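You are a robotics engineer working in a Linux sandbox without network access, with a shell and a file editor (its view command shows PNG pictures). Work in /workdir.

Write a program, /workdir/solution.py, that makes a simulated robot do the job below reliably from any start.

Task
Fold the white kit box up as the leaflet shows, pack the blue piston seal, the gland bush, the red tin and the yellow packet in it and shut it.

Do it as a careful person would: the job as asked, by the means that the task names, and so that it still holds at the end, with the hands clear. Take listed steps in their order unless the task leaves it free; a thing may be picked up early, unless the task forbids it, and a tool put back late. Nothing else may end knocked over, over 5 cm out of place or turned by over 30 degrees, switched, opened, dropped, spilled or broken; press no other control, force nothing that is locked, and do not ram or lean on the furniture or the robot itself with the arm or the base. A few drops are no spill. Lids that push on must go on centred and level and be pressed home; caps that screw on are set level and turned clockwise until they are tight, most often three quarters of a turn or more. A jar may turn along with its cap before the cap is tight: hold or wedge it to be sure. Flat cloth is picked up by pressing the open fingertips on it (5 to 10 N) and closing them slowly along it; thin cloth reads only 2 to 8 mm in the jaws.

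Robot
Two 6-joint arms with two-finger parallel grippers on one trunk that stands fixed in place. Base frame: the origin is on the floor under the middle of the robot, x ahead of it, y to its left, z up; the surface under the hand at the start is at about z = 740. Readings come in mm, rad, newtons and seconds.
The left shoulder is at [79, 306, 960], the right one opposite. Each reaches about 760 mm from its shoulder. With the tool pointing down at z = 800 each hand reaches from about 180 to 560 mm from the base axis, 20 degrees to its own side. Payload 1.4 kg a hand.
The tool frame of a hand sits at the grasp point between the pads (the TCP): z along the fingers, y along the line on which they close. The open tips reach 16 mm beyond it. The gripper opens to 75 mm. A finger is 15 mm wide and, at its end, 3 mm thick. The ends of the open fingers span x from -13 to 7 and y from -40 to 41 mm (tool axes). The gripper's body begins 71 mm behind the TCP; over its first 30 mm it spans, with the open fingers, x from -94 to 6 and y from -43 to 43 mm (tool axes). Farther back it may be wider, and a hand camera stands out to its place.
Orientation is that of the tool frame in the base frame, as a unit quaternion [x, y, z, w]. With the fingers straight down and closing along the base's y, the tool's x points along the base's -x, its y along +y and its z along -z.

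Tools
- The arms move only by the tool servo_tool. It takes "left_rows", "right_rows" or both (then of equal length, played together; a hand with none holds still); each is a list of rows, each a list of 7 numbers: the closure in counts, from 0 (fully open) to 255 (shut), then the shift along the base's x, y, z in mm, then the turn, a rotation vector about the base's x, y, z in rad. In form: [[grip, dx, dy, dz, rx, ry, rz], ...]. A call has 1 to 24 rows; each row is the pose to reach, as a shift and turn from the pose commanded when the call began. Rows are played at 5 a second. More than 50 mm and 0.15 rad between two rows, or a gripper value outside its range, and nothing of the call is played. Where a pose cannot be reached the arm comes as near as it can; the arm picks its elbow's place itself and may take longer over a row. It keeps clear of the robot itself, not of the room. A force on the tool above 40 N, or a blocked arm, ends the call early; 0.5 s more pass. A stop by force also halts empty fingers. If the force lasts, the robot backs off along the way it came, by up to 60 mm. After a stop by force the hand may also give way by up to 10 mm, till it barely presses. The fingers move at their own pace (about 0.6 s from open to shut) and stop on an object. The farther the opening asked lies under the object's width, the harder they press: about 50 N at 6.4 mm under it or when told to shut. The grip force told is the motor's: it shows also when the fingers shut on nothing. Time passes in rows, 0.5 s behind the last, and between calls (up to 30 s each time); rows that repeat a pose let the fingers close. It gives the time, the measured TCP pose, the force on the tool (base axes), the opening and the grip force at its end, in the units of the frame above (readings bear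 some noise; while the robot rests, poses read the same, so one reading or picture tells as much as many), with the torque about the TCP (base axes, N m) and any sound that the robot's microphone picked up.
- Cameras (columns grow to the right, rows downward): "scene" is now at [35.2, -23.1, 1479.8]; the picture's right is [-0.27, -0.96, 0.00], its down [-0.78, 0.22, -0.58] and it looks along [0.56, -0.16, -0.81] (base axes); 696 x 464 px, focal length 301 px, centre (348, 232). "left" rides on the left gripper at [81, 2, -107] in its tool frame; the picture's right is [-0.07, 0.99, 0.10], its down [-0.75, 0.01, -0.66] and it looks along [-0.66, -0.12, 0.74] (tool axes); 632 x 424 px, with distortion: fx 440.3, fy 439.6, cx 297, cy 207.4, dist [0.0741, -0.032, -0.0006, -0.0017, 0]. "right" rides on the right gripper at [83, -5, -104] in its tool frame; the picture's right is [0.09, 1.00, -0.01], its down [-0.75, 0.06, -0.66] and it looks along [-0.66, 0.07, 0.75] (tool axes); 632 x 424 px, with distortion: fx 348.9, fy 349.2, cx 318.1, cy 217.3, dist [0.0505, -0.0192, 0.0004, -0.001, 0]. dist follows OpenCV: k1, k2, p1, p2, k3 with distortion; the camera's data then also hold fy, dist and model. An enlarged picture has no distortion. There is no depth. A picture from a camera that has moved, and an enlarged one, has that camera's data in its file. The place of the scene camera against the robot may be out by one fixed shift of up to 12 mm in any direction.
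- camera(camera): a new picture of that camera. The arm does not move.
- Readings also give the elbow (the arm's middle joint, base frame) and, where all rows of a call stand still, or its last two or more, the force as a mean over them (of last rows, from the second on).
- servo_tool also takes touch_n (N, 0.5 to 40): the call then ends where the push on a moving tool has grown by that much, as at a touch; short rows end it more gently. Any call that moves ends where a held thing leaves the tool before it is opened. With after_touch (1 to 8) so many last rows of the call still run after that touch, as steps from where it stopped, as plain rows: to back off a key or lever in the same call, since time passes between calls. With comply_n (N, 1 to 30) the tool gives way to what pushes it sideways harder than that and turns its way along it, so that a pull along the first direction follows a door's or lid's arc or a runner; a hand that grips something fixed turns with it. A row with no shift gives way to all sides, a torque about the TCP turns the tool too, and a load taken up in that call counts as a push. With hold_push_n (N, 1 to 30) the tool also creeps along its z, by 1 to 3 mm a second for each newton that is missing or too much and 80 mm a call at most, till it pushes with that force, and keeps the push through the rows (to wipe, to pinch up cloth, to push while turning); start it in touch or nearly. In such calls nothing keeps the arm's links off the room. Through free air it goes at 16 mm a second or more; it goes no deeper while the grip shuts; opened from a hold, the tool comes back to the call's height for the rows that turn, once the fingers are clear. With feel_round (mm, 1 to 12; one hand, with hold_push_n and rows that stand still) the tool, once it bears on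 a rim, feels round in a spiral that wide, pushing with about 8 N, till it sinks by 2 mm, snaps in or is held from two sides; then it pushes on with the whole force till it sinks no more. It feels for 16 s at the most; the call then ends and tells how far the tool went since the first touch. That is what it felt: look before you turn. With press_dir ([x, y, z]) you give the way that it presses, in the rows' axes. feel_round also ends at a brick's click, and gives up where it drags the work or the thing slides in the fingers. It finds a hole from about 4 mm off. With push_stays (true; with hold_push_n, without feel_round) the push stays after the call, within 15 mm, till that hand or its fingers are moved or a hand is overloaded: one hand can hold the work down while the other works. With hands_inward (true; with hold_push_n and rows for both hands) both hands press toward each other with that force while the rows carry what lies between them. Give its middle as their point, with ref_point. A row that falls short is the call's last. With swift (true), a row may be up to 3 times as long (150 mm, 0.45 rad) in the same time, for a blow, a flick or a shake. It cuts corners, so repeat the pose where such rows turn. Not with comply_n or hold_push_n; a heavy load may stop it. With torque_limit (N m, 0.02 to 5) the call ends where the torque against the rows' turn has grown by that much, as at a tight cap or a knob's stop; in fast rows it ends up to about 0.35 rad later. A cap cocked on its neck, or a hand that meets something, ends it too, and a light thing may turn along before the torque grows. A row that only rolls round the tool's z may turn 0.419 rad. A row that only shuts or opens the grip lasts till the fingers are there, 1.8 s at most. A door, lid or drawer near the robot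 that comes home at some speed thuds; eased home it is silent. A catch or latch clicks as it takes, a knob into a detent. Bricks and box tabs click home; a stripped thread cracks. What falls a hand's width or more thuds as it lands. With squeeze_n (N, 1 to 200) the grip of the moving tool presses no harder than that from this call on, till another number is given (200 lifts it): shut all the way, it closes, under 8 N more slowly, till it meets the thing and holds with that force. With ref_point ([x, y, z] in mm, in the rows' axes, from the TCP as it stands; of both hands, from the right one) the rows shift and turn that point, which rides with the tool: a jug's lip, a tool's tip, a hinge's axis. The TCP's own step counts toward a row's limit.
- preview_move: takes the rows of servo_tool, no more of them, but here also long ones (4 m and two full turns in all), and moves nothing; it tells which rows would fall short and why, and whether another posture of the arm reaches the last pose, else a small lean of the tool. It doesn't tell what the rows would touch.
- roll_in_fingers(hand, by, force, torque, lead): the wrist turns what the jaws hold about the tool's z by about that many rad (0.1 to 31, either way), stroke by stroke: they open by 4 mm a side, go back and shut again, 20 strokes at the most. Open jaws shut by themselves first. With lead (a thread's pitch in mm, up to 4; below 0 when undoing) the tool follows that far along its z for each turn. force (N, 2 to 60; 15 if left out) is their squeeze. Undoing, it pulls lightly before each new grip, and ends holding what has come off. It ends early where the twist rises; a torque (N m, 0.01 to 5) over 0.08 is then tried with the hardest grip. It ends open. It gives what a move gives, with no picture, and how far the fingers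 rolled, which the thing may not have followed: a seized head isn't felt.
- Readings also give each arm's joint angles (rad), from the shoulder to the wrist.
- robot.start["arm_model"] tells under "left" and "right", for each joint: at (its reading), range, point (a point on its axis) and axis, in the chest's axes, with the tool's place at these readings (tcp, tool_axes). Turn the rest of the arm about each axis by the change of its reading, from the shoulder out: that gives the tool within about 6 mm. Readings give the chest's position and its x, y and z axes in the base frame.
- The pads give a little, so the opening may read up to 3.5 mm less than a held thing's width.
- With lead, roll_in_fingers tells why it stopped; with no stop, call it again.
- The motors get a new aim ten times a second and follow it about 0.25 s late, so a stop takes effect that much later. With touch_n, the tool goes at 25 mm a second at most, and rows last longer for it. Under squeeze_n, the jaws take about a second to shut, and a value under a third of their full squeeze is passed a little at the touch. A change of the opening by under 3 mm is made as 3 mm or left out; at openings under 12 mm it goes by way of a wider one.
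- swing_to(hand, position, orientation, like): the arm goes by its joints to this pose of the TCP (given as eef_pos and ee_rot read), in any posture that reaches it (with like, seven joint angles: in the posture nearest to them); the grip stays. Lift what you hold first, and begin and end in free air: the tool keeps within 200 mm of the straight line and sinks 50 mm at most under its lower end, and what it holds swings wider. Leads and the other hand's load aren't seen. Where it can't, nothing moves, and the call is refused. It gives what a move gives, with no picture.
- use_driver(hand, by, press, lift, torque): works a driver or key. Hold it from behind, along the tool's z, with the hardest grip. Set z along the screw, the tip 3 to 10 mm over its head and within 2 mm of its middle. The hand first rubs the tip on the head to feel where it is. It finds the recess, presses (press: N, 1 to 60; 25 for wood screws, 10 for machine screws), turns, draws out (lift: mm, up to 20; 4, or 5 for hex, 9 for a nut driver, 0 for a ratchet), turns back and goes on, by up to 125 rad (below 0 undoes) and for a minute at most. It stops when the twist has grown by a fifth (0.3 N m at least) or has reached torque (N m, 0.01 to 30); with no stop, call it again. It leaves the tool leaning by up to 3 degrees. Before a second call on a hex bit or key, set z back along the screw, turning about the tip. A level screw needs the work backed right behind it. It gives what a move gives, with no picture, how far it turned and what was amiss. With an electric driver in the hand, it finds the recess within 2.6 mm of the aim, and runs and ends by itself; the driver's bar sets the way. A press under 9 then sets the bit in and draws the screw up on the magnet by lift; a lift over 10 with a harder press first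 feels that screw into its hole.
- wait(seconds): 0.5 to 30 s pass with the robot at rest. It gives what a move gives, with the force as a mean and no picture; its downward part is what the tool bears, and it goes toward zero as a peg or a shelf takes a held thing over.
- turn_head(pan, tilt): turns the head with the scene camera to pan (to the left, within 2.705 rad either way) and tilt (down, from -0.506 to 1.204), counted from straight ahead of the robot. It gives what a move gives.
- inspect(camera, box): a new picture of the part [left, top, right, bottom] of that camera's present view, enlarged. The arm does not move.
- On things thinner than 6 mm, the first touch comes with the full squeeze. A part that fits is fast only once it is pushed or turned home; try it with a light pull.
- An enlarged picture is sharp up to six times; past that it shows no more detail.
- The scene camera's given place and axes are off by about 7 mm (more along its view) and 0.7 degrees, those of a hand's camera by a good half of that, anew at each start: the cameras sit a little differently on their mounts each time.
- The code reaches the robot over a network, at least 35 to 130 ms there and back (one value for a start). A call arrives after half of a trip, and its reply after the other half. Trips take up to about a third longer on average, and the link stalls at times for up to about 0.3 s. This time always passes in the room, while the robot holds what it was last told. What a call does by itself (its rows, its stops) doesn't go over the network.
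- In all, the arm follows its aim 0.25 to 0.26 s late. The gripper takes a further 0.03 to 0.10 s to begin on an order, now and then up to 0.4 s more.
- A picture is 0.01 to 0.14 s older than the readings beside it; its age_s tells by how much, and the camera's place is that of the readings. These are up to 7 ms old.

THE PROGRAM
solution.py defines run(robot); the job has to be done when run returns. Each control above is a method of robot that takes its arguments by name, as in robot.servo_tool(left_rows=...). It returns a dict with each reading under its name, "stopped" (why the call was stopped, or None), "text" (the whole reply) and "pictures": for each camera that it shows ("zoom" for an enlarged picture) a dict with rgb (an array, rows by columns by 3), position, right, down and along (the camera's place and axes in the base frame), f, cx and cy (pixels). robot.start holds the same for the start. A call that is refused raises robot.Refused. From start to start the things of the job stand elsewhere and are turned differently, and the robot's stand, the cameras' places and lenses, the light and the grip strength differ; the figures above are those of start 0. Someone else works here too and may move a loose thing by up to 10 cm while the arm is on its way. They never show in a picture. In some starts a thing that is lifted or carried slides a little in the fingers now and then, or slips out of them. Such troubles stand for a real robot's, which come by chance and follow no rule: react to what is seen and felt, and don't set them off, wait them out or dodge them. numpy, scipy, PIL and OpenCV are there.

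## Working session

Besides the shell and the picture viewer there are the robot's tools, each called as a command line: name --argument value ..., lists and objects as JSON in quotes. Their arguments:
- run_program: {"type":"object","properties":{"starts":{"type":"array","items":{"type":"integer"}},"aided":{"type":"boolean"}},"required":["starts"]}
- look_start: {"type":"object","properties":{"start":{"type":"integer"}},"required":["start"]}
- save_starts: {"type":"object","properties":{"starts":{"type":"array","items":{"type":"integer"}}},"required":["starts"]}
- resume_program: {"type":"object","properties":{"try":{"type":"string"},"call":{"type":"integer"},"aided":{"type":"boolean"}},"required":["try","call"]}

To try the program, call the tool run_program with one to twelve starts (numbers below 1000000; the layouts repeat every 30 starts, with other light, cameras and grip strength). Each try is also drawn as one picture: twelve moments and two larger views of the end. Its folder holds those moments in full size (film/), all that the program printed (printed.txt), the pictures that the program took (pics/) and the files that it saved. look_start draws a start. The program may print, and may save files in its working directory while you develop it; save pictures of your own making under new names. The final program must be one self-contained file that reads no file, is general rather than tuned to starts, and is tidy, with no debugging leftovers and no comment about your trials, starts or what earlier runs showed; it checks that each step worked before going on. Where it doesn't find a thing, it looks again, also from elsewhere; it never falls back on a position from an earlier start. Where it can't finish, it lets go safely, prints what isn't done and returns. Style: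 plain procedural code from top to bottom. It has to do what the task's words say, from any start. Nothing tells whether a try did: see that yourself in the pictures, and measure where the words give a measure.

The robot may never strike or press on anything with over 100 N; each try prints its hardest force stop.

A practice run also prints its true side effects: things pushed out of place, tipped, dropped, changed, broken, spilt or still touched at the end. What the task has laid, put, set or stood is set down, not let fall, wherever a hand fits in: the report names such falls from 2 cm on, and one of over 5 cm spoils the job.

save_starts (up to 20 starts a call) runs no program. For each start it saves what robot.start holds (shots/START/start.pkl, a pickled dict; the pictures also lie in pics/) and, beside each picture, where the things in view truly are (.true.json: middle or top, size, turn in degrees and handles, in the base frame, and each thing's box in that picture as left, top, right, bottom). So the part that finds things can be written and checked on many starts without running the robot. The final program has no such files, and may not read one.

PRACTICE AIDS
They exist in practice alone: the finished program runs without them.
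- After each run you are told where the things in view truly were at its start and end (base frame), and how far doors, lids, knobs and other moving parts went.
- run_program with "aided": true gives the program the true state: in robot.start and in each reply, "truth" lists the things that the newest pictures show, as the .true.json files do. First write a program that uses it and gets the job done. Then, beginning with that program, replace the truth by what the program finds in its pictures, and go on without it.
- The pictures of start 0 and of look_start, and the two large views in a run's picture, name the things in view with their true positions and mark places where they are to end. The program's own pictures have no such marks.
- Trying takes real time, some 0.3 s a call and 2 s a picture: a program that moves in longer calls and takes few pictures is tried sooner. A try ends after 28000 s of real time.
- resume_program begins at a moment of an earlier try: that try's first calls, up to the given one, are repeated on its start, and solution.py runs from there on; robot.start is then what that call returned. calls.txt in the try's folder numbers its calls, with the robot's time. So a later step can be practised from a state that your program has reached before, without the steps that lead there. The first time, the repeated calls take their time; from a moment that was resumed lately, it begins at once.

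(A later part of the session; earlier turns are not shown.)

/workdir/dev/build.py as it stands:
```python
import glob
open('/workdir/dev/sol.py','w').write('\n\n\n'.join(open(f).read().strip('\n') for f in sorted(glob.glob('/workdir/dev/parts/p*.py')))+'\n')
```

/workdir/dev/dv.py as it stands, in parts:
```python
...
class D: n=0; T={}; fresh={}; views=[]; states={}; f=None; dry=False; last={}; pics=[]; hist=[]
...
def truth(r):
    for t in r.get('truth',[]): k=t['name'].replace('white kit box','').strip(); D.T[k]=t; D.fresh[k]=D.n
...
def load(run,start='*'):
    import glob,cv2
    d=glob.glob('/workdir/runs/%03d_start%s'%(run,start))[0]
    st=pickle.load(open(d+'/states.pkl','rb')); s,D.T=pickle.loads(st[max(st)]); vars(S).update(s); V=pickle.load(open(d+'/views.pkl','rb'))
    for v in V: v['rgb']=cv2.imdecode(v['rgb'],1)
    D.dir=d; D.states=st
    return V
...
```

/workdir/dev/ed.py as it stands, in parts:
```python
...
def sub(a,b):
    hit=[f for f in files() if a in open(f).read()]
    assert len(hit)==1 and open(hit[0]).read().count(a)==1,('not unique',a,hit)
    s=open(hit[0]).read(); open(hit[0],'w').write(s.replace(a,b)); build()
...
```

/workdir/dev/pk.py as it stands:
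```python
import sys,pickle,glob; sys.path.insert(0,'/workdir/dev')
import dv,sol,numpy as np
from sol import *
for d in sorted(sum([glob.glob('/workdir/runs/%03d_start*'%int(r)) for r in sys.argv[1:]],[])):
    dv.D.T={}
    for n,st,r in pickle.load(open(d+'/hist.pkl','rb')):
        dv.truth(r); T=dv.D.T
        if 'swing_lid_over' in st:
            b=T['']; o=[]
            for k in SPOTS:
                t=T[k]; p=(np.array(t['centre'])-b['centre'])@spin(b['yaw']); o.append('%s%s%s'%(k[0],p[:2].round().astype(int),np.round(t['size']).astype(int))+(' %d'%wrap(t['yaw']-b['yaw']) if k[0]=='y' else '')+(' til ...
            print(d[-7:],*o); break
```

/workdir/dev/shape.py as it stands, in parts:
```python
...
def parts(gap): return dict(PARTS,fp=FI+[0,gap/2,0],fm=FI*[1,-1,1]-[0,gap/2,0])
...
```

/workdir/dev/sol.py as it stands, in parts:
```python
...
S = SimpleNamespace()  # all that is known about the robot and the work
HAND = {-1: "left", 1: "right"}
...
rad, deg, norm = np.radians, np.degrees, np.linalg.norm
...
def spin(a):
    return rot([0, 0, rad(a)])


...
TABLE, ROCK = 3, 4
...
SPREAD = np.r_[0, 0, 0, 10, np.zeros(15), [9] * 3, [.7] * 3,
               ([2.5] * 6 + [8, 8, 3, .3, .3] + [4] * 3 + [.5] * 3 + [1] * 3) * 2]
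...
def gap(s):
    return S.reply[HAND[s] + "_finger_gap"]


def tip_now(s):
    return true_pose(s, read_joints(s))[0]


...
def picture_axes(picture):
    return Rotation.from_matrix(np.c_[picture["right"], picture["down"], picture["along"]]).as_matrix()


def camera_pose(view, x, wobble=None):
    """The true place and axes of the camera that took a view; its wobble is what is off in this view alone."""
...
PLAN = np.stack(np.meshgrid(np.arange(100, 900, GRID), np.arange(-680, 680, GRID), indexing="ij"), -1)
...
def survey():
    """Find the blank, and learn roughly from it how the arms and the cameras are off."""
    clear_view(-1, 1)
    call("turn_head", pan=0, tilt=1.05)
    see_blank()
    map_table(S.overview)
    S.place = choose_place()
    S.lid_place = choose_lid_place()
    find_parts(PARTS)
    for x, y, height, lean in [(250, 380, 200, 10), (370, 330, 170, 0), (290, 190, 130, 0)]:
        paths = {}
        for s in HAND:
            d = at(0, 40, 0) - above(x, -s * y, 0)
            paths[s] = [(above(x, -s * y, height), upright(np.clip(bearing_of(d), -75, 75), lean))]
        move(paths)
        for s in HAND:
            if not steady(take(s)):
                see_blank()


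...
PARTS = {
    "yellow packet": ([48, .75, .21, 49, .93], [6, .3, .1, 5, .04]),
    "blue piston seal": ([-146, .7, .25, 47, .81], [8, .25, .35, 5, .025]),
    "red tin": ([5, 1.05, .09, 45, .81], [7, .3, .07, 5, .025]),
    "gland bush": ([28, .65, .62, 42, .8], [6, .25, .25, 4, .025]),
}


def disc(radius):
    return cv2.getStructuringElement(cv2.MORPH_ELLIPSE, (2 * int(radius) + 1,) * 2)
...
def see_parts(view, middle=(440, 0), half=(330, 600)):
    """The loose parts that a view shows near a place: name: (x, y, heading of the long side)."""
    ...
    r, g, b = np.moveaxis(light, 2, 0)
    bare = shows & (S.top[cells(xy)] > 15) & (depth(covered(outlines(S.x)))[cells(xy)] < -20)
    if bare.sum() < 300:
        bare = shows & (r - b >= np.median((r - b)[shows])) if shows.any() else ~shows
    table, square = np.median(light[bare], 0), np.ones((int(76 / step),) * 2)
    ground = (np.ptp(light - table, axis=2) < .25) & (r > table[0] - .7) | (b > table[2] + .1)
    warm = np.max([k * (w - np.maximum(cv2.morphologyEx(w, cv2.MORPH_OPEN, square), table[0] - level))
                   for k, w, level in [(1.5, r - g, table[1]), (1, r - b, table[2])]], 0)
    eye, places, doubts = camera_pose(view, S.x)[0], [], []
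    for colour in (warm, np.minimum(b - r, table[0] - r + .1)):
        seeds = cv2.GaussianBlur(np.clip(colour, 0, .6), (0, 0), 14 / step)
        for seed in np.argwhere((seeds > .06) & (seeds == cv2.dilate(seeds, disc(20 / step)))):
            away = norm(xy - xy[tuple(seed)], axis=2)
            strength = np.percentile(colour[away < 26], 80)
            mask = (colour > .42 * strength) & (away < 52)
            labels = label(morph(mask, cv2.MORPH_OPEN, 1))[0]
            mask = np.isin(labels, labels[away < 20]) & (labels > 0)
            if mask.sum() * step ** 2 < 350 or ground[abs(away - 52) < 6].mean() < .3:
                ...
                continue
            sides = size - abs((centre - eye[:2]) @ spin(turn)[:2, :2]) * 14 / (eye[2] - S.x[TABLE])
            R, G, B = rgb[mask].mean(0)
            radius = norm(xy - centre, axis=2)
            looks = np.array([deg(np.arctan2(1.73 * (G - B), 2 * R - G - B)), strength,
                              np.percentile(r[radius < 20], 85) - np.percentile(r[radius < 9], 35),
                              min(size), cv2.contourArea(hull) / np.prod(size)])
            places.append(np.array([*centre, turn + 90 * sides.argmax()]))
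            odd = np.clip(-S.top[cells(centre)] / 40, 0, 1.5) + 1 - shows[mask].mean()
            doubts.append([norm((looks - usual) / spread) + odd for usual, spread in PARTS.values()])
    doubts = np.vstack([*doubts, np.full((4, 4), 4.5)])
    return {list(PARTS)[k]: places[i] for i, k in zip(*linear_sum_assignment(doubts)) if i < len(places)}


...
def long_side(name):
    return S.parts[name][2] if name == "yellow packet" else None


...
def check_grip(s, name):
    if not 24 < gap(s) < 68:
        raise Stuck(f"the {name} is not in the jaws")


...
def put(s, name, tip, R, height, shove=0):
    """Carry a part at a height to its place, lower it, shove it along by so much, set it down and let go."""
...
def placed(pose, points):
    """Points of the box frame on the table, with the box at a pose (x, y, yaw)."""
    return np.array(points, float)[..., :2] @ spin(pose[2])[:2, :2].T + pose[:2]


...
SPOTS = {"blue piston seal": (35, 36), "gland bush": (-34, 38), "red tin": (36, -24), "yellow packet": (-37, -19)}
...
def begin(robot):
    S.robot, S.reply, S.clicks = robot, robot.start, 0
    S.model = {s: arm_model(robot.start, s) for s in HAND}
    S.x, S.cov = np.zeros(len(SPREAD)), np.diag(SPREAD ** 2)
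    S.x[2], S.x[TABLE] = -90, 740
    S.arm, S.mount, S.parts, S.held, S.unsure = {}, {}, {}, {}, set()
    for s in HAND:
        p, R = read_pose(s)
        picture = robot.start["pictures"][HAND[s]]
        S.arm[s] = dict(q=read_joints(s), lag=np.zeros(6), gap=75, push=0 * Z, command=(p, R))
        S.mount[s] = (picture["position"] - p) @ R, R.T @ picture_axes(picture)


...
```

View /tmp/b.png

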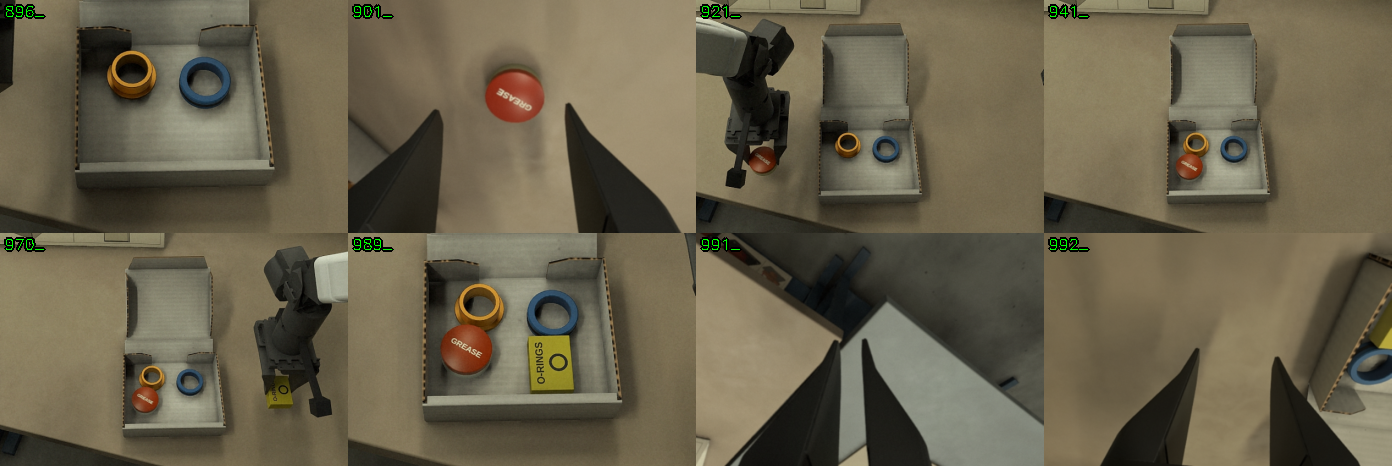

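View /tmp/a.png

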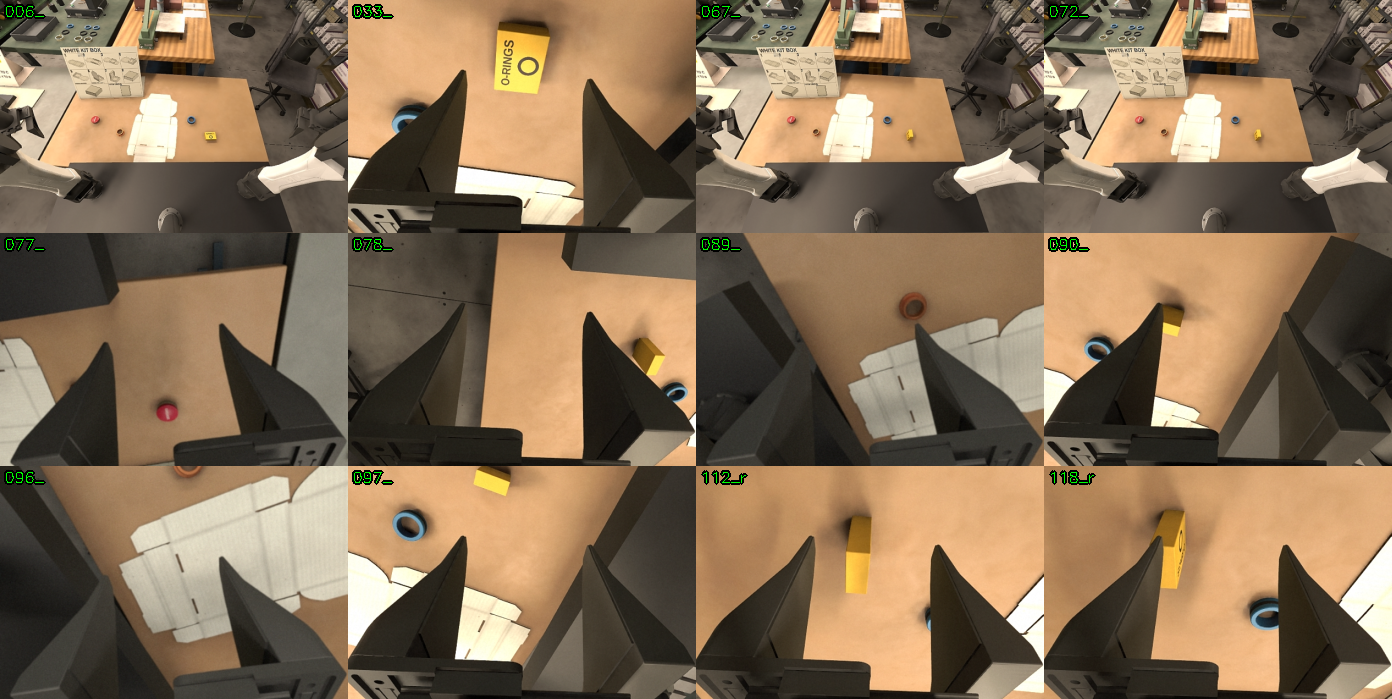

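```bash
cd /workdir; sed -n 1,140p dev/parts/p2.py; cat dev/dv.py | head -80; ls dev
```

```text
# ---------------------------------------------------------------- seeing the box


def make_edges():
    """Points along all panel borders: panel, x, y, direction (2), and the crease's index in S.x (0: a cut edge)."""
    rows, labels = [], np.full((480, 280), -1, np.int16)
    for i, (name, (_, _, _, outline)) in enumerate(PANELS.items()):
        corners = np.array(outline, float)
        cv2.fillPoly(labels, [np.round(corners + [140, 180]).astype(np.int32)], i)
        for a, b in zip(corners, np.roll(corners, -1, 0)):
            crease = 0
            for other, (parent, point, axis, _) in PANELS.items():
                if parent and name in (other, parent) and abs((np.array([a, b]) - point) @ axis[::-1]).max() < .1:
                    crease = FOLD[other]
            n = int(norm(b - a) / 4)
            rows += [(i, *(a + (b - a) * (k + .5) / n), *unit(b - a), crease) for k in range(n)]
    return np.array(rows), labels


EDGES, LABELS = make_edges()


def edge_points(x, eye):
    """Where the borders of the faces turned to the eye lie, their directions, and the way out of each face."""
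    F = panel_frames(x)[EDGES[:, 0].astype(int)]
    P = np.einsum("nij,nj->ni", F[:, :3, :2], EDGES[:, 1:3]) + CARD * F[:, :3, 2] + F[:, :3, 3]
    D = np.einsum("nij,nj->ni", F[:, :3, :2], EDGES[:, 3:5])
    out = np.cross(D, F[:, :3, 2])
    face = np.sign(((eye - P) * F[:, :3, 2]).sum(1))[:, None]
    fold = np.clip(x[EDGES[:, 5].astype(int)] * (EDGES[:, 5] > 0) / 90, 0, 1)[:, None]
    return P + CARD * (face * F[:, :3, 2] - np.where(face > 0, 1, -.3) * fold * out), D, out


def arm_balls(s, own_camera=False):
    """Balls (x, y, z, radius) that cover an arm."""
    tip, R, joints = true_pose(s, read_joints(s))
    balls = [(-44, 0, -120, 62), (-44, 0, -170, 50), (-44, 0, -215, 52), (-44, 0, -255, 62)]
    if not own_camera:
        balls += [(95, 0, -143, 34), (55, 0, -146, 18), (25, 0, -146, 18)]
    for x, y, z, r in [(0, 2, -4, 9), (-4, 3, -15, 13), (-12, 4, -30, 21), (-8, 8, -50, 20), (-38, 8, -52, 24),
                       (-12, 12, -76, 26), (-62, 12, -80, 32)]:
        balls += [(x, k * (y + gap(s) / 2), z, r) for k in (-1, 1)]
    balls = np.array(balls, float)
    balls[:, :3] = tip + balls[:, :3] @ R.T
    links = np.vstack([np.linspace(joints[1], joints[2], 8), np.linspace(joints[2], joints[3], 8)])
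    wrist = balls[1, :3] - 60 * unit(np.cross(forward(s, read_joints(s))[3][3], R[:, 2]))
    return np.vstack([balls, np.c_[links, [66] * 16], [*wrist, 48]])


def hidden(view, eye, P):
    """Which points an arm or the trunk hides from the eye."""
    rays, centres = unit(P - eye), view["balls"][:, :3] - eye
    far = rays @ centres.T
    meets = (centres ** 2).sum(1) - far ** 2 < view["balls"][:, 3] ** 2
    behind = (meets & (far > 0) & (far < norm(P - eye, axis=1)[:, None])).any(1)
    return behind | (view["side"] == 0) & (eye[0] + rays[:, 0] / rays[:, 2] * (880 - eye[2]) < 165)


def picture_axes(picture):
    return Rotation.from_matrix(np.c_[picture["right"], picture["down"], picture["along"]]).as_matrix()


def camera_pose(view, x, wobble=None):
    """The true place and axes of the camera that took a view; its wobble is what is off in this view alone."""
    s, wobble = view["side"], view.get("wobble", np.zeros(6)) if wobble is None else wobble
    if s:
        (tip, R, _), c = true_pose(s, view["q"], x), x[ARM[s]]
        eye, R = tip + R @ (S.mount[s][0] - TIP + c[11:14]), R @ rot(rad(c[14:17])) @ S.mount[s][1]
    else:
        eye, R = view["position"] + x[SCENE][:3], rot(rad(x[SCENE][3:])) @ view["axes"]
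    return eye + wobble[:3], rot(rad(wobble[3:])) @ R


def project(view, eye, R, P):
    """The pixels of points; what lies behind or far beside the camera lands outside the picture."""
    D = (P - eye) @ R
    x, y = (D[..., i] / np.maximum(D[..., 2], 1) for i in (0, 1))
    if "dist" in view:
        k1, k2, p1, p2 = view["dist"][:4]
        r = np.minimum(x * x + y * y, 2)
        k = 1 + k1 * r + k2 * r * r
        x, y = x * k + 2 * p1 * x * y + p2 * (r + 2 * x * x), y * k + p1 * (r + 2 * y * y) + 2 * p2 * x * y
    return np.stack([view["cx"] + view["f"] * x, view["cy"] + view.get("fy", view["f"]) * y], -1)


def in_picture(view, u, margin=5):
    return ((u > margin) & (u < np.array(view["rgb"].shape[1::-1]) - 1 - margin)).all(-1)


def take(s, points=None):
    """A view from a hand's camera or, for s = 0, from the scene camera, enlarged round the points if given."""
    name = HAND.get(s, "scene")
    if points is None:
        view = dict(call("camera", camera=name)["pictures"][name])
    else:
        u = project(S.overview, *camera_pose(S.overview, S.x), points)
        size = np.array(S.overview["rgb"].shape[1::-1])
        half = size * np.clip(((np.ptp(u, axis=0) + 16) / size).max(), 1 / 6, .9) / 2
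        middle = np.clip((u.min(0) + u.max(0)) / 2, half, size - half)
        view = dict(call("inspect", camera=name, box=np.r_[middle - half, middle + half].tolist())["pictures"]["zoom"])
    view.update(side=s, axes=picture_axes(view), balls=np.vstack([arm_balls(k, k == s) for k in HAND]))
    if s:
        R = view["axes"] @ S.mount[s][1].T
        view["q"] = inverse(s, view["position"] - R @ S.mount[s][0], R, read_joints(s))[0]
        view["load"] = norm(S.arm[s]["push"])
    return view


def channels(view):
    """How white and how warm each pixel is: shaded card can be as dark as the table, but not as coloured."""
    if "channels" not in view:
        rgb = cv2.GaussianBlur(view["rgb"].astype(np.float32), (0, 0), .9)
        view["channels"] = np.dstack([np.log(.7 * rgb.min(2) + .3 * rgb.mean(2) + 25),
                                      1.5 * np.log((rgb[..., 0] + 25) / (rgb[..., 2] + 25))])
    return view["channels"]


def edge_maps(view, slack):
    """How clearly an edge passes within slack pixels of each pixel (0 to 1), for sixteen directions of its normal.

    The first set of maps, for creases, takes any edge; the second favours those that are whiter on the inside.
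    """
    def clearness(g):
        g = np.maximum(g, 0)
        g = cv2.dilate(cv2.blur(g / (g + .008), (3, 3)), np.ones((2 * (slack // 2) + 1,) * 2))
        return cv2.GaussianBlur(g, (0, 0), slack / 2)

    slack = max(1, int(round(slack)))
    if ("maps", slack) not in view:
        smooth = cv2.GaussianBlur(channels(view), (0, 0), 1)
        gx, gy = cv2.Sobel(smooth, -1, 1, 0) / 8, cv2.Sobel(smooth, -1, 0, 1) / 8
        grain = 1.5 * np.median(np.hypot(gx, gy)[::4, ::4], (0, 1))
        maps = view["maps", slack] = np.zeros((2, 16, *gx.shape[:2]), np.float32)
        for i, a in enumerate(np.arange(8, dtype=np.float32) * 22.5):
            across = gx * cs(a) + gy * sn(a)
            g = abs(across) - 1.2 * abs(gy * cs(a) - gx * sn(a)) - grain
            g, falling = np.maximum(g[..., 0], g[..., 1]), across[..., 0] < .7 * across[..., 1]
            maps[:, i::8] = clearness(g)
            maps[1, i::8] = (maps[1, i::8] + [clearness(g * falling), clearness(g * ~falling)]) / 2
"""dev wrapper: logging, truth, state dumps"""
import sys,pickle,time,traceback,copy,os
import numpy as np
import sol
from sol import S
np.set_printoptions(precision=1,suppress=True,linewidth=220)
class D: n=0; T={}; fresh={}; views=[]; states={}; f=None; dry=False; last={}; pics=[]; hist=[]
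SH={'left side':('side',-1),'right side':('side',1),'left front ear':('front ear',-1),'right front ear':('front ear',1),'left back ear':('back ear',-1),'right back ear':('back ear',1),'front wall':'front','wall top':'top','inner wall':'inner','back wall':'back','lid':'lid','left lid wing':('wing',-1),'right lid wing':('wing',1),'lid flap':'flap'}
AB=dict(zip(SH,'L R LF RF LB RB F T I B Lid LW RW Fl'.split()))
def log(*a): print(*a,file=D.f,flush=True)
def truth(r):
    for t in r.get('truth',[]): k=t['name'].replace('white kit box','').strip(); D.T[k]=t; D.fresh[k]=D.n
def dump(): return pickle.dumps(({k:(light(v) if k=='overview' else v) for k,v in vars(S).items() if k!='robot'},D.T))
def light(v): return {k:x for k,x in v.items() if k!='channels' and not isinstance(k,tuple)}
class Rob:
    def __init__(s,r): s.r=r; s.start=r.start; s.Refused=getattr(r,'Refused',Exception)
    def __getattr__(s,name):
        def f(**k):
            D.n+=1; r=getattr(s.r,name)(**k); truth(r)
            if r['stopped']: log('STOP',D.n,r['stopped'][:110])
            if 'left_eef_pos' not in r and 'heard' in r['text']: log('HEARD',D.n,name)
            if name=='preview_move':
                if 'every row' not in r['text']: log('SHORT',D.n,[x.name for x in traceback.extract_stack() if x.filename.endswith('sol.py') and x.name not in('go','move','call')][-1:],r['text'][0],r['text'].split('(',1)[-1][:90])
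            elif name not in('camera','inspect'):
                D.hist.append((D.n,[x.name for x in traceback.extract_stack() if x.filename.endswith(('sol.py','solution.py'))][1:-2],{a:b for a,b in r.items() if a not in('pictures','text')}))
                for l in r['text'].split('\n'):
                    if l and not l.startswith(('stopped','t:','left_','right_','chest','head','left joints allow','stops so far','right joints allow')): log('NOTE',D.n,l[:160])
            return r
        return f
def tr():
    if '' not in D.T: return ''
    b=D.T['']; return '%s %s'%([int(round(x)) for x in b['centre'][:2]+[b['yaw'],b['tilt']]],' '.join('%s%d'%(a,round(D.T[k]['now'])) for k,a in AB.items() if k in D.T and abs(D.T[k]['now']-D.last.get(k,0))>1.5 and not D.last.update({k:D.T[k]['now']})))
def show(tag,hs=()):
    log(D.n,tag,'t%.0f'%S.reply['t'],tr(),*['| %s e%s F%s g%.0f'%(sol.HAND[s][0],((sol.tip_now(s)-sol.aim(s)[0])@sol.spin(S.x[2])).round().astype(int),(sol.push_now(s)@sol.spin(S.x[2])).round().astype(int),sol.gap(s)) for s in hs])
def hook(name,after=None,before=None):
    f=getattr(sol,name)
    def g(*a,**k):
        if before: before(*a,**k)
        r=f(*a,**k)
        if after: after(r,*a,**k)
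        return r
    g.__name__=f.__name__; setattr(sol,name,g)
def keep(v,*a,**k):
    import cv2
    D.views.append(dict(light(v),rgb=cv2.imencode('.png',v['rgb'])[1],n=D.n,x=S.x.copy(),T=copy.deepcopy(D.T))); v['rec']=D.views[-1]
def fitted(r,views,*a,**k):
    for v in views:
        if 'rec' in v: v['rec'].update(fit=r[0].copy(),share=r[2])
    D.share=r[2]
def mark(*a,**k):
    o=getattr(S,'overview',None)
    if o: o.pop('rec',0)
    D.states.setdefault(D.n,dump())
def main(robot,go,state=None):
    D.f=open('log.txt','w'); t=time.time(); R=Rob(robot)
    hook('take',keep); hook('refine',fitted)
    if state:
        D.n=state[1]; s,D.T=pickle.loads(pickle.load(open(f'/workdir/runs/{state[0]}/states.pkl','rb'))[state[1]]); vars(S).update(s); S.robot=R
    else: sol.begin(R)
    truth(robot.start)
    try: go()
    except sol.Stuck as e: log('STUCK',e,[x.name for x in traceback.extract_tb(e.__traceback__) if x.name!='g'][2:])
    except Exception as e: log('CRASH',repr(e)[:150],[(x.name,x.lineno) for x in traceback.extract_tb(e.__traceback__) if x.name!='g'][-3:])
    finally:
        mark(); show('end real%.0f'%(time.time()-t))
        for k in ('views','states','hist'): pickle.dump(getattr(D,k),open(k+'.pkl','wb'))
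def load(run,start='*'):
    import glob,cv2
    d=glob.glob('/workdir/runs/%03d_start%s'%(run,start))[0]
    st=pickle.load(open(d+'/states.pkl','rb')); s,D.T=pickle.loads(st[max(st)]); vars(S).update(s); V=pickle.load(open(d+'/views.pkl','rb'))
    for v in V: v['rgb']=cv2.imdecode(v['rgb'],1)
    D.dir=d; D.states=st
    return V
def draw(v,x=None):
    import cv2
    x=v.get('fit',v['x']) if x is None else x; im=v['rgb'].copy(); eye,R=sol.camera_pose(v,x); k,P,n,c=sol.visible_edges(v,x,eye,R)
    for u,cr in zip(sol.project(v,eye,R,P),sol.EDGES[k,5]): cv2.circle(im,(int(u[0]+.5),int(u[1]+.5)),1,(0,0,255) if cr else (255,0,0),-1)
    return im
def tp(name):
    t=D.T.get(name); return np.array(t['centre'][:2]+[t['yaw']]) if t else np.zeros(3)
H.npy
__pycache__
au.py
build.py
bx.py
col.py
dr.py
dry.py
dv.py
ed.py
ev.py
full.py
good_095.py
good_107.py
hh.py
hs.py
kin.py
lay.py
leaf.pkl
lf.py
lg.py
mo.py
mont.py
old_roll.txt
opt.py
parts
peek.py
pk.py
pm.py
ra.py
res.py
rl.py
shape.py
sol.py
st.py
tm.py
tops.pkl
v.py
vis0.py
vp.py
vv.py
```

```bash
cd /workdir; timeout 250 python3 dev/pk.py 103 100 101 2>&1 | tail -20; cat runs/108_start119/pics/112_right.json; cat dev/ed.py
```

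```text
tart101 b[36 32][52 52 16] g[-35  40][43 43 18] r[ 40 -24][43 43 18] y[-36 -16][54 39 17] 90
tart109 b[37 28][51 51 16] g[-31  40][45 45 18] r[ 36 -25][48 48 17] y[-36 -16][62 45 18] 90
{"position": [209.2, -227.6, 929.0], "right": [-0.0828, 0.9966, 0.0054], "down": [0.7375, 0.0576, 0.673], "along": [0.6703, 0.0597, -0.7397], "f": 411.1, "cx": 323.3, "cy": 201.5, "fy": 410.3, "dist": [0.0191, -0.014, -0.0013, 0.0015, 0], "model": "radial", "age_s": 0.045}import glob,re
def files(): return sorted(glob.glob('/workdir/dev/parts/p*.py'))
def sub(a,b):
    hit=[f for f in files() if a in open(f).read()]
    assert len(hit)==1 and open(hit[0]).read().count(a)==1,('not unique',a,hit)
    s=open(hit[0]).read(); open(hit[0],'w').write(s.replace(a,b)); build()
def put(text,after=None):
    """replace the def of the same name (or the def named in after with itself + text); text '' with after deletes"""
    text=text.strip('\n'); name=after or re.match(r'def (\w+)',text).group(1)
    for f in files():
        s=open(f).read(); m=re.search(r'^def %s\(.*?(?=\n\n\n|\n*\Z)'%name,s,re.S|re.M)
        if m:
            new=s[:m.start()-3]+s[m.end():] if not text else s[:m.end()]+'\n\n\n'+text+s[m.end():] if after else s[:m.start()]+text+s[m.end():]
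            open(f,'w').write(new); return build()
    raise KeyError(name)
def build(): exec(open('/workdir/dev/build.py').read())
if __name__=='__main__':
    import sys; s=open('/workdir/dev/sol.py').read()
    for n in sys.argv[1:]: print(re.search(r'^def %s\(.*?(?=\n\n\n|\n*\Z)'%n,s,re.S|re.M).group(0))
```

```bash
cd /workdir; cat > dev/sl.py <<'E'
import sys,pickle,glob,os; sys.path.insert(0,'/workdir/dev')
import dv,sol,numpy as np
from sol import *
sizes={k:[] for k in SPOTS}; rows=[]
for d in sorted(sum([glob.glob('/workdir/runs/%03d_start*'%r) for r in range(int(sys.argv[1]),int(sys.argv[2]))],[])):
    if not os.path.exists(d+'/hist.pkl'): continue
    H=pickle.load(open(d+'/hist.pkl','rb'))
    if not any('put' in st for n,st,r in H): continue
    st=pickle.load(open(d+'/states.pkl','rb')); s,_=pickle.loads(st[max(st)]); vars(S).update(s); del st
    dv.D.T={}; cur=[]
    for n,stk,r in H:
        dv.D.n=n; dv.truth(r); S.reply=r
        if 'put' in stk:
            for s in HAND:
                tip=tip_now(s)
                for k in SPOTS:
                    t=dv.D.T.get(k)
                    if t and dv.D.fresh[k]==n and norm(tip[:2]-t['centre'][:2])<30 and tip[2]-S.x[TABLE]>20 and r[HAND[s]+'_gripper_force']>3:
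                        cur.append((k[0],'carry_in' in stk and 'set_aside' not in stk,round(tip[2]-S.x[TABLE]),round(t['centre'][2]-9-S.x[TABLE]),round(t.get('tilt',0)),round(gap(s))))
        elif cur:
            rows.append((d[-12:],n,cur)); cur=[]
    for k in SPOTS:
        if k in dv.D.T: sizes[k].append(dv.D.T[k]['size'])
for k,v in sizes.items(): print(k,np.min(v,0),np.median(v,0),np.max(v,0))
hang=np.array([max(c[2]-c[3] for c in cur) for _,_,cur in rows]); print(len(hang),np.percentile(hang,[0,5,25,50,75,90,95,100]))
top=np.array([cur[0][2:4] for _,_,cur in rows if cur[0][1] and cur[0][2]>55]); print(len(top),np.percentile(top,[0,5,25,50,75,95,100],axis=0).T)
for (d,n,cur),h in zip(rows,hang):
    if h>11 or any(8<c[4]<170 for c in cur): print(d,n,cur[0][:2],[c[2:] for c in cur])
E
timeout 550 python3 dev/sl.py 85 108
```

```text
blue piston seal [46. 46. 16.] [51. 51. 17.] [54. 54. 18.]
gland bush [43. 43. 17.] [47. 47. 18.] [49. 49. 19.]
red tin [43. 43. 17.] [46. 46. 18.] [50. 50. 19.]
yellow packet [54. 39. 17.] [59. 43. 18.] [63. 45. 19.]
250 [-5.   0.   4.   6.   8.8 11.  13.  66. ]
146 [[67. 68. 69. 70. 70. 71. 73.]
 [54. 59. 62. 64. 67. 71. 76.]]
/085_start20 209 ('b', False) [(46, 33, 0, 48), (48, 32, 0, 48), (38, 23, 0, 48)]
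/085_start20 748 ('b', True) [(70, 54, 1, 48), (70, 60, 1, 48), (34, 25, 1, 48)]
/085_start20 832 ('r', True) [(68, 55, 1, 43), (69, 61, 0, 43), (35, 28, 0, 43)]
s/085_start6 718 ('b', False) [(41, 27, 1, 49), (41, 31, 2, 49), (32, 21, 2, 49), (29, 17, 1, 49), (33, 22, 1, 49)]
s/088_start3 876 ('y', True) [(70, 76, 1, 41), (121, 120, 1, 46), (69, 76, 0, 41), (121, 120, 1, 46), (42, 50, 5, 41), (121, 120, 1, 46), (31, 42, 20, 41), (121, 120, 1, 46), (32, 42, 20, 41), (121, 120, 1, 46), (121, 120, 1, 46), (121, 120, 1, 46), (121, 120, 1, 46), (121, 120, 1, 46), (121, 120, 1, 46)]
/089_start24 180 ('y', False) [(48, 36, 2, 42), (50, 38, 2, 42), (41, 28, 2, 42)]
/089_start44 83 ('g', False) [(45, 32, 0, 38), (44, 32, 1, 38), (33, 21, 1, 38), (35, 23, 1, 38)]
/092_start53 63 ('r', False) [(45, 34, 0, 42), (44, 32, 1, 42), (35, 24, 1, 42), (34, 23, 1, 42)]
/092_start53 678 ('b', True) [(73, 57, 0, 51), (71, 57, 1, 51), (37, 23, 1, 51), (35, 21, 1, 51)]
/092_start59 602 ('b', True) [(69, 63, 1, 46), (69, 3, 0, 46), (69, 64, 0, 46), (33, 28, 0, 46), (33, 27, 1, 46), (38, 32, 0, 46)]
/092_start63 945 ('y', True) [(69, 70, 0, 41), (69, 73, 0, 41), (39, 46, 21, 41), (36, 44, 25, 41), (35, 43, 26, 41)]
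/092_start78 615 ('b', True) [(71, 58, 0, 53), (71, 67, 1, 53), (35, 31, 1, 53)]
/096_start61 59 ('b', False) [(46, 30, 0, 53), (48, 32, 2, 53), (39, 24, 2, 53)]
/096_start67 99 ('g', False) [(35, 24, 0, 39), (44, 32, 0, 39), (45, 33, 0, 39), (32, 21, 0, 39), (32, 21, 1, 39), (36, 25, 0, 39)]
/096_start68 59 ('y', False) [(47, 36, 0, 43), (50, 37, 0, 43), (40, 28, 1, 43)]
/096_start68 700 ('g', True) [(68, 55, 2, 37), (67, 58, 2, 37), (69, 60, 2, 37), (32, 23, 2, 37), (34, 24, 2, 37), (36, 27, 2, 37)]
/096_start71 136 ('b', False) [(48, 33, 1, 52), (46, 30, 1, 52), (39, 24, 0, 52)]
/096_start72 157 ('r', False) [(49, 34, 0, 44), (47, 32, 1, 44), (51, 37, 0, 44), (38, 25, 0, 44)]
/096_start72 1015 ('y', False) [(39, 24, 0, 40), (40, 25, 1, 40), (28, 13, 1, 40), (33, 18, 1, 40), (31, 16, 1, 40)]
/096_start75 61 ('b', False) [(41, 30, 0, 51), (45, 33, 1, 51), (34, 23, 0, 51), (35, 23, 0, 51)]
```

```bash
cd /workdir/dev; cat > /tmp/e1.py <<'E'
from ed import *
sub('''    "gland bush": ([28, .65, .62, 42, .8], [6, .25, .25, 4, .025]),
}
''','''    "gland bush": ([28, .65, .62, 42, .8], [6, .25, .25, 4, .025]),
}
PACKET = "yellow packet"
ON_ANY_FACE = [47, .85, .18, 40, .88], [6, .4, .2, 18, .09]  # how the packet may look after a fall
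''')
put('''def packet_stance(hull, eye):
    """The height and the place of a packet that has this outline in the plan view from an eye."""
    ways, fits = np.array([spin(a)[:2, 0] for a in range(0, 360, 15)]).T, []
    for (a, b, height), heading in product([(29.5, 21.5, 18), (29.5, 9, 43), (21.5, 9, 59)], range(0, 180, 5)):
        pose, reach = np.r_[hull.mean(0), heading], (hull @ ways).max(0)
        for _ in range(3):
            corners = placed(pose, list(product((-a, a), (-b, b)))) - eye[:2]
            shown = np.vstack([eye[:2] + corners * (1 + (z - 9) / (eye[2] - S.x[TABLE] - z)) for z in (0, height)])
            miss = reach - (shown @ ways).max(0)
            pose[:2] += ways @ miss / 14
        fits.append((miss.std() + abs(miss.mean()) / 4, height, pose))
    return min(fits, key=lambda fit: fit[0])[1:]
''',after='map_table')
sub('''    eye, places, doubts = camera_pose(view, S.x)[0], [], []
''','''    eye, places, hulls, doubts = camera_pose(view, S.x)[0], [], [], []
    kinds = {**PARTS, PACKET: ON_ANY_FACE} if PACKET in S.fallen else PARTS
''')
sub('''            odd = np.clip(-S.top''','''            hulls.append(hull[:, 0])
            odd = np.clip(-S.top''')
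sub('''for usual, spread in PARTS.values()])''','''for usual, spread in kinds.values()])''')
sub('''    return {list(PARTS)[k]: places[i] for i, k in zip(*linear_sum_assignment(doubts)) if i < len(places)}''',
'''    found = {list(PARTS)[k]: i for i, k in zip(*linear_sum_assignment(doubts)) if i < len(places)}
    if PACKET in S.fallen & set(found):
        S.packet_height, places[found[PACKET]] = packet_stance(hulls[found[PACKET]], eye)
    return {name: places[i] for name, i in found.items()}''')
sub('''    S.arm, S.mount, S.parts, S.held, S.unsure = {}, {}, {}, {}, set()
''','''    S.arm, S.mount, S.parts, S.held = {}, {}, {}, {}
    S.unsure, S.fallen, S.packet_height = set(), set(), 18
''')
sub('''    return S.parts[name][2] if name == "yellow packet" else None''','''    return S.parts[name][2] if name == PACKET else None''')
sub('''    if not 24 < gap(s) < 68:
''','''    if not 24 < gap(s) < 68:
        S.fallen.add(name)
''')
E
PYTHONPATH=. python3 /tmp/e1.py
cat > up.py <<'E'
"""offline test of the packet's stance on a run's pictures"""
import sys,glob,json,os,pickle,cv2; sys.path.insert(0,'/workdir/dev')
import sol,numpy as np
from sol import *
np.set_printoptions(precision=1,suppress=True,linewidth=200)
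def view_of(f):
    v=json.load(open(f[:-4]+'.json')); v['position']=np.array(v['position']); v['rgb']=cv2.imread(f)[...,::-1].copy()
    v.update(side={'left':-1,'right':1}.get(f[:-4].split('_')[-1],0),axes=picture_axes(v),balls=np.array([[0,0,0,1.]]))
    return v
sol.camera_pose=lambda v,x,w=None:(v['position'],v['axes'])
S.x=np.zeros(len(SPREAD)); S.x[:4]=2000,0,-90,740; S.top=np.full(PLAN.shape[:2],100.); S.fallen={PACKET}
if __name__=='__main__':
    fs=sorted(glob.glob('/workdir/runs/108_start119/pics/*.png'),key=lambda f:int(os.path.basename(f).split('_')[0]))
    for f in fs:
        n=int(os.path.basename(f).split('_')[0])
        if n>1180 or 330<n<1020 or 'zoom' in f or 'left' in f: continue
        r=see_parts(view_of(f)); print(os.path.basename(f),r.get(PACKET),S.packet_height if PACKET in r else '')
E
timeout 500 python3 up.py
```

```text
000_scene.png [ 317.1 -203.2   95. ] 18
000_right.png [ 325.  -200.4   90. ] 18
004_scene.png [ 319.8 -203.6   95. ] 18
006_scene.png [ 319.7 -203.6   95. ] 18
012_right.png [ 322.6 -233.    95. ] 18
017_right.png [ 329.5 -244.7    5. ] 59
021_right.png [ 316.2 -206.2  160. ] 59
022_scene.png [ 320.  -206.3   55. ] 43
033_right.png [ 324.3 -253.5    5. ] 59
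067_scene.png [ 316.6 -216.1    5. ] 59
069_scene.png [ 316.6 -216.2    5. ] 59
072_scene.png [ 316.6 -216.1   10. ] 59
078_right.png [ 324.1 -249.   175. ] 59
090_right.png [ 321.3 -231.3   95. ] 18
097_right.png [ 318.9 -236.4    5. ] 59
112_right.png [ 337.7 -231.     0. ] 43
118_right.png [644.2  11.9 170. ] 18
123_right.png [ 327.3 -232.6  175. ] 59
138_scene.png [ 316.7 -216.    10. ] 59
140_scene.png [ 316.7 -216.3    5. ] 59
143_scene.png [ 316.5 -216.2    5. ] 59
149_right.png [ 323.8 -249.3  175. ] 59
161_right.png [ 322.  -230.6   95. ] 18
167_right.png [161.2  87.2  70. ] 43
182_right.png [ 335.7 -231.1    0. ] 43
188_right.png [643.9   6.2  95. ] 18
193_right.png [ 326.9 -232.3  175. ] 59
207_scene.png [ 316.3 -216.    10. ] 59
209_scene.png [ 316.6 -216.1   10. ] 59
212_scene.png [ 316.3 -216.     5. ] 59
218_right.png [ 324.  -248.9  175. ] 59
229_right.png [ 321.7 -231.    95. ] 18
236_right.png [ 318.6 -236.6    5. ] 59
250_right.png [ 335.1 -230.6    0. ] 43
255_right.png [ 316.9 -225.6   10. ] 59
261_right.png [ 326.3 -233.1  175. ] 59
275_scene.png [ 316.7 -216.1   10. ] 59
277_scene.png [ 316.7 -216.3    5. ] 59
280_scene.png [ 316.4 -216.1    5. ] 59
286_right.png [ 323.4 -249.4  175. ] 59
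297_right.png [ 319.7 -244.1  170. ] 59
303_right.png [ 319.3 -235.5    5. ] 59
317_right.png [ 335.7 -230.8    0. ] 43
322_right.png [582.   7.   0.] 18
327_right.png [ 326.8 -232.6  175. ] 59
1026_right.png [ 335.9 -230.6    0. ] 43
1031_right.png [569.6   5.3   0. ] 18
1036_right.png [ 326.8 -232.2  175. ] 59
1050_scene.png [ 316.6 -216.1    5. ] 59
1052_scene.png [ 316.2 -216.1    5. ] 59
1055_scene.png [ 316.7 -216.3    5. ] 59
1061_right.png [ 323.3 -249.6  175. ] 59
1071_right.png [ 321.3 -231.    95. ] 18
1077_right.png [ 319.3 -235.7    5. ] 59
1090_right.png [ 336.5 -231.3    0. ] 43
1095_right.png [ 316.3 -225.    10. ] 59
1100_right.png [ 326.3 -232.7  175. ] 59
1114_scene.png [ 316.5 -216.1   10. ] 59
1116_scene.png [ 316.6 -216.2    5. ] 59
1119_scene.png [ 316.6 -216.2    5. ] 59
1124_right.png [ 556.7 -220.   175. ] 18
1176_scene.png [ 316.7 -216.2    5. ] 59
```

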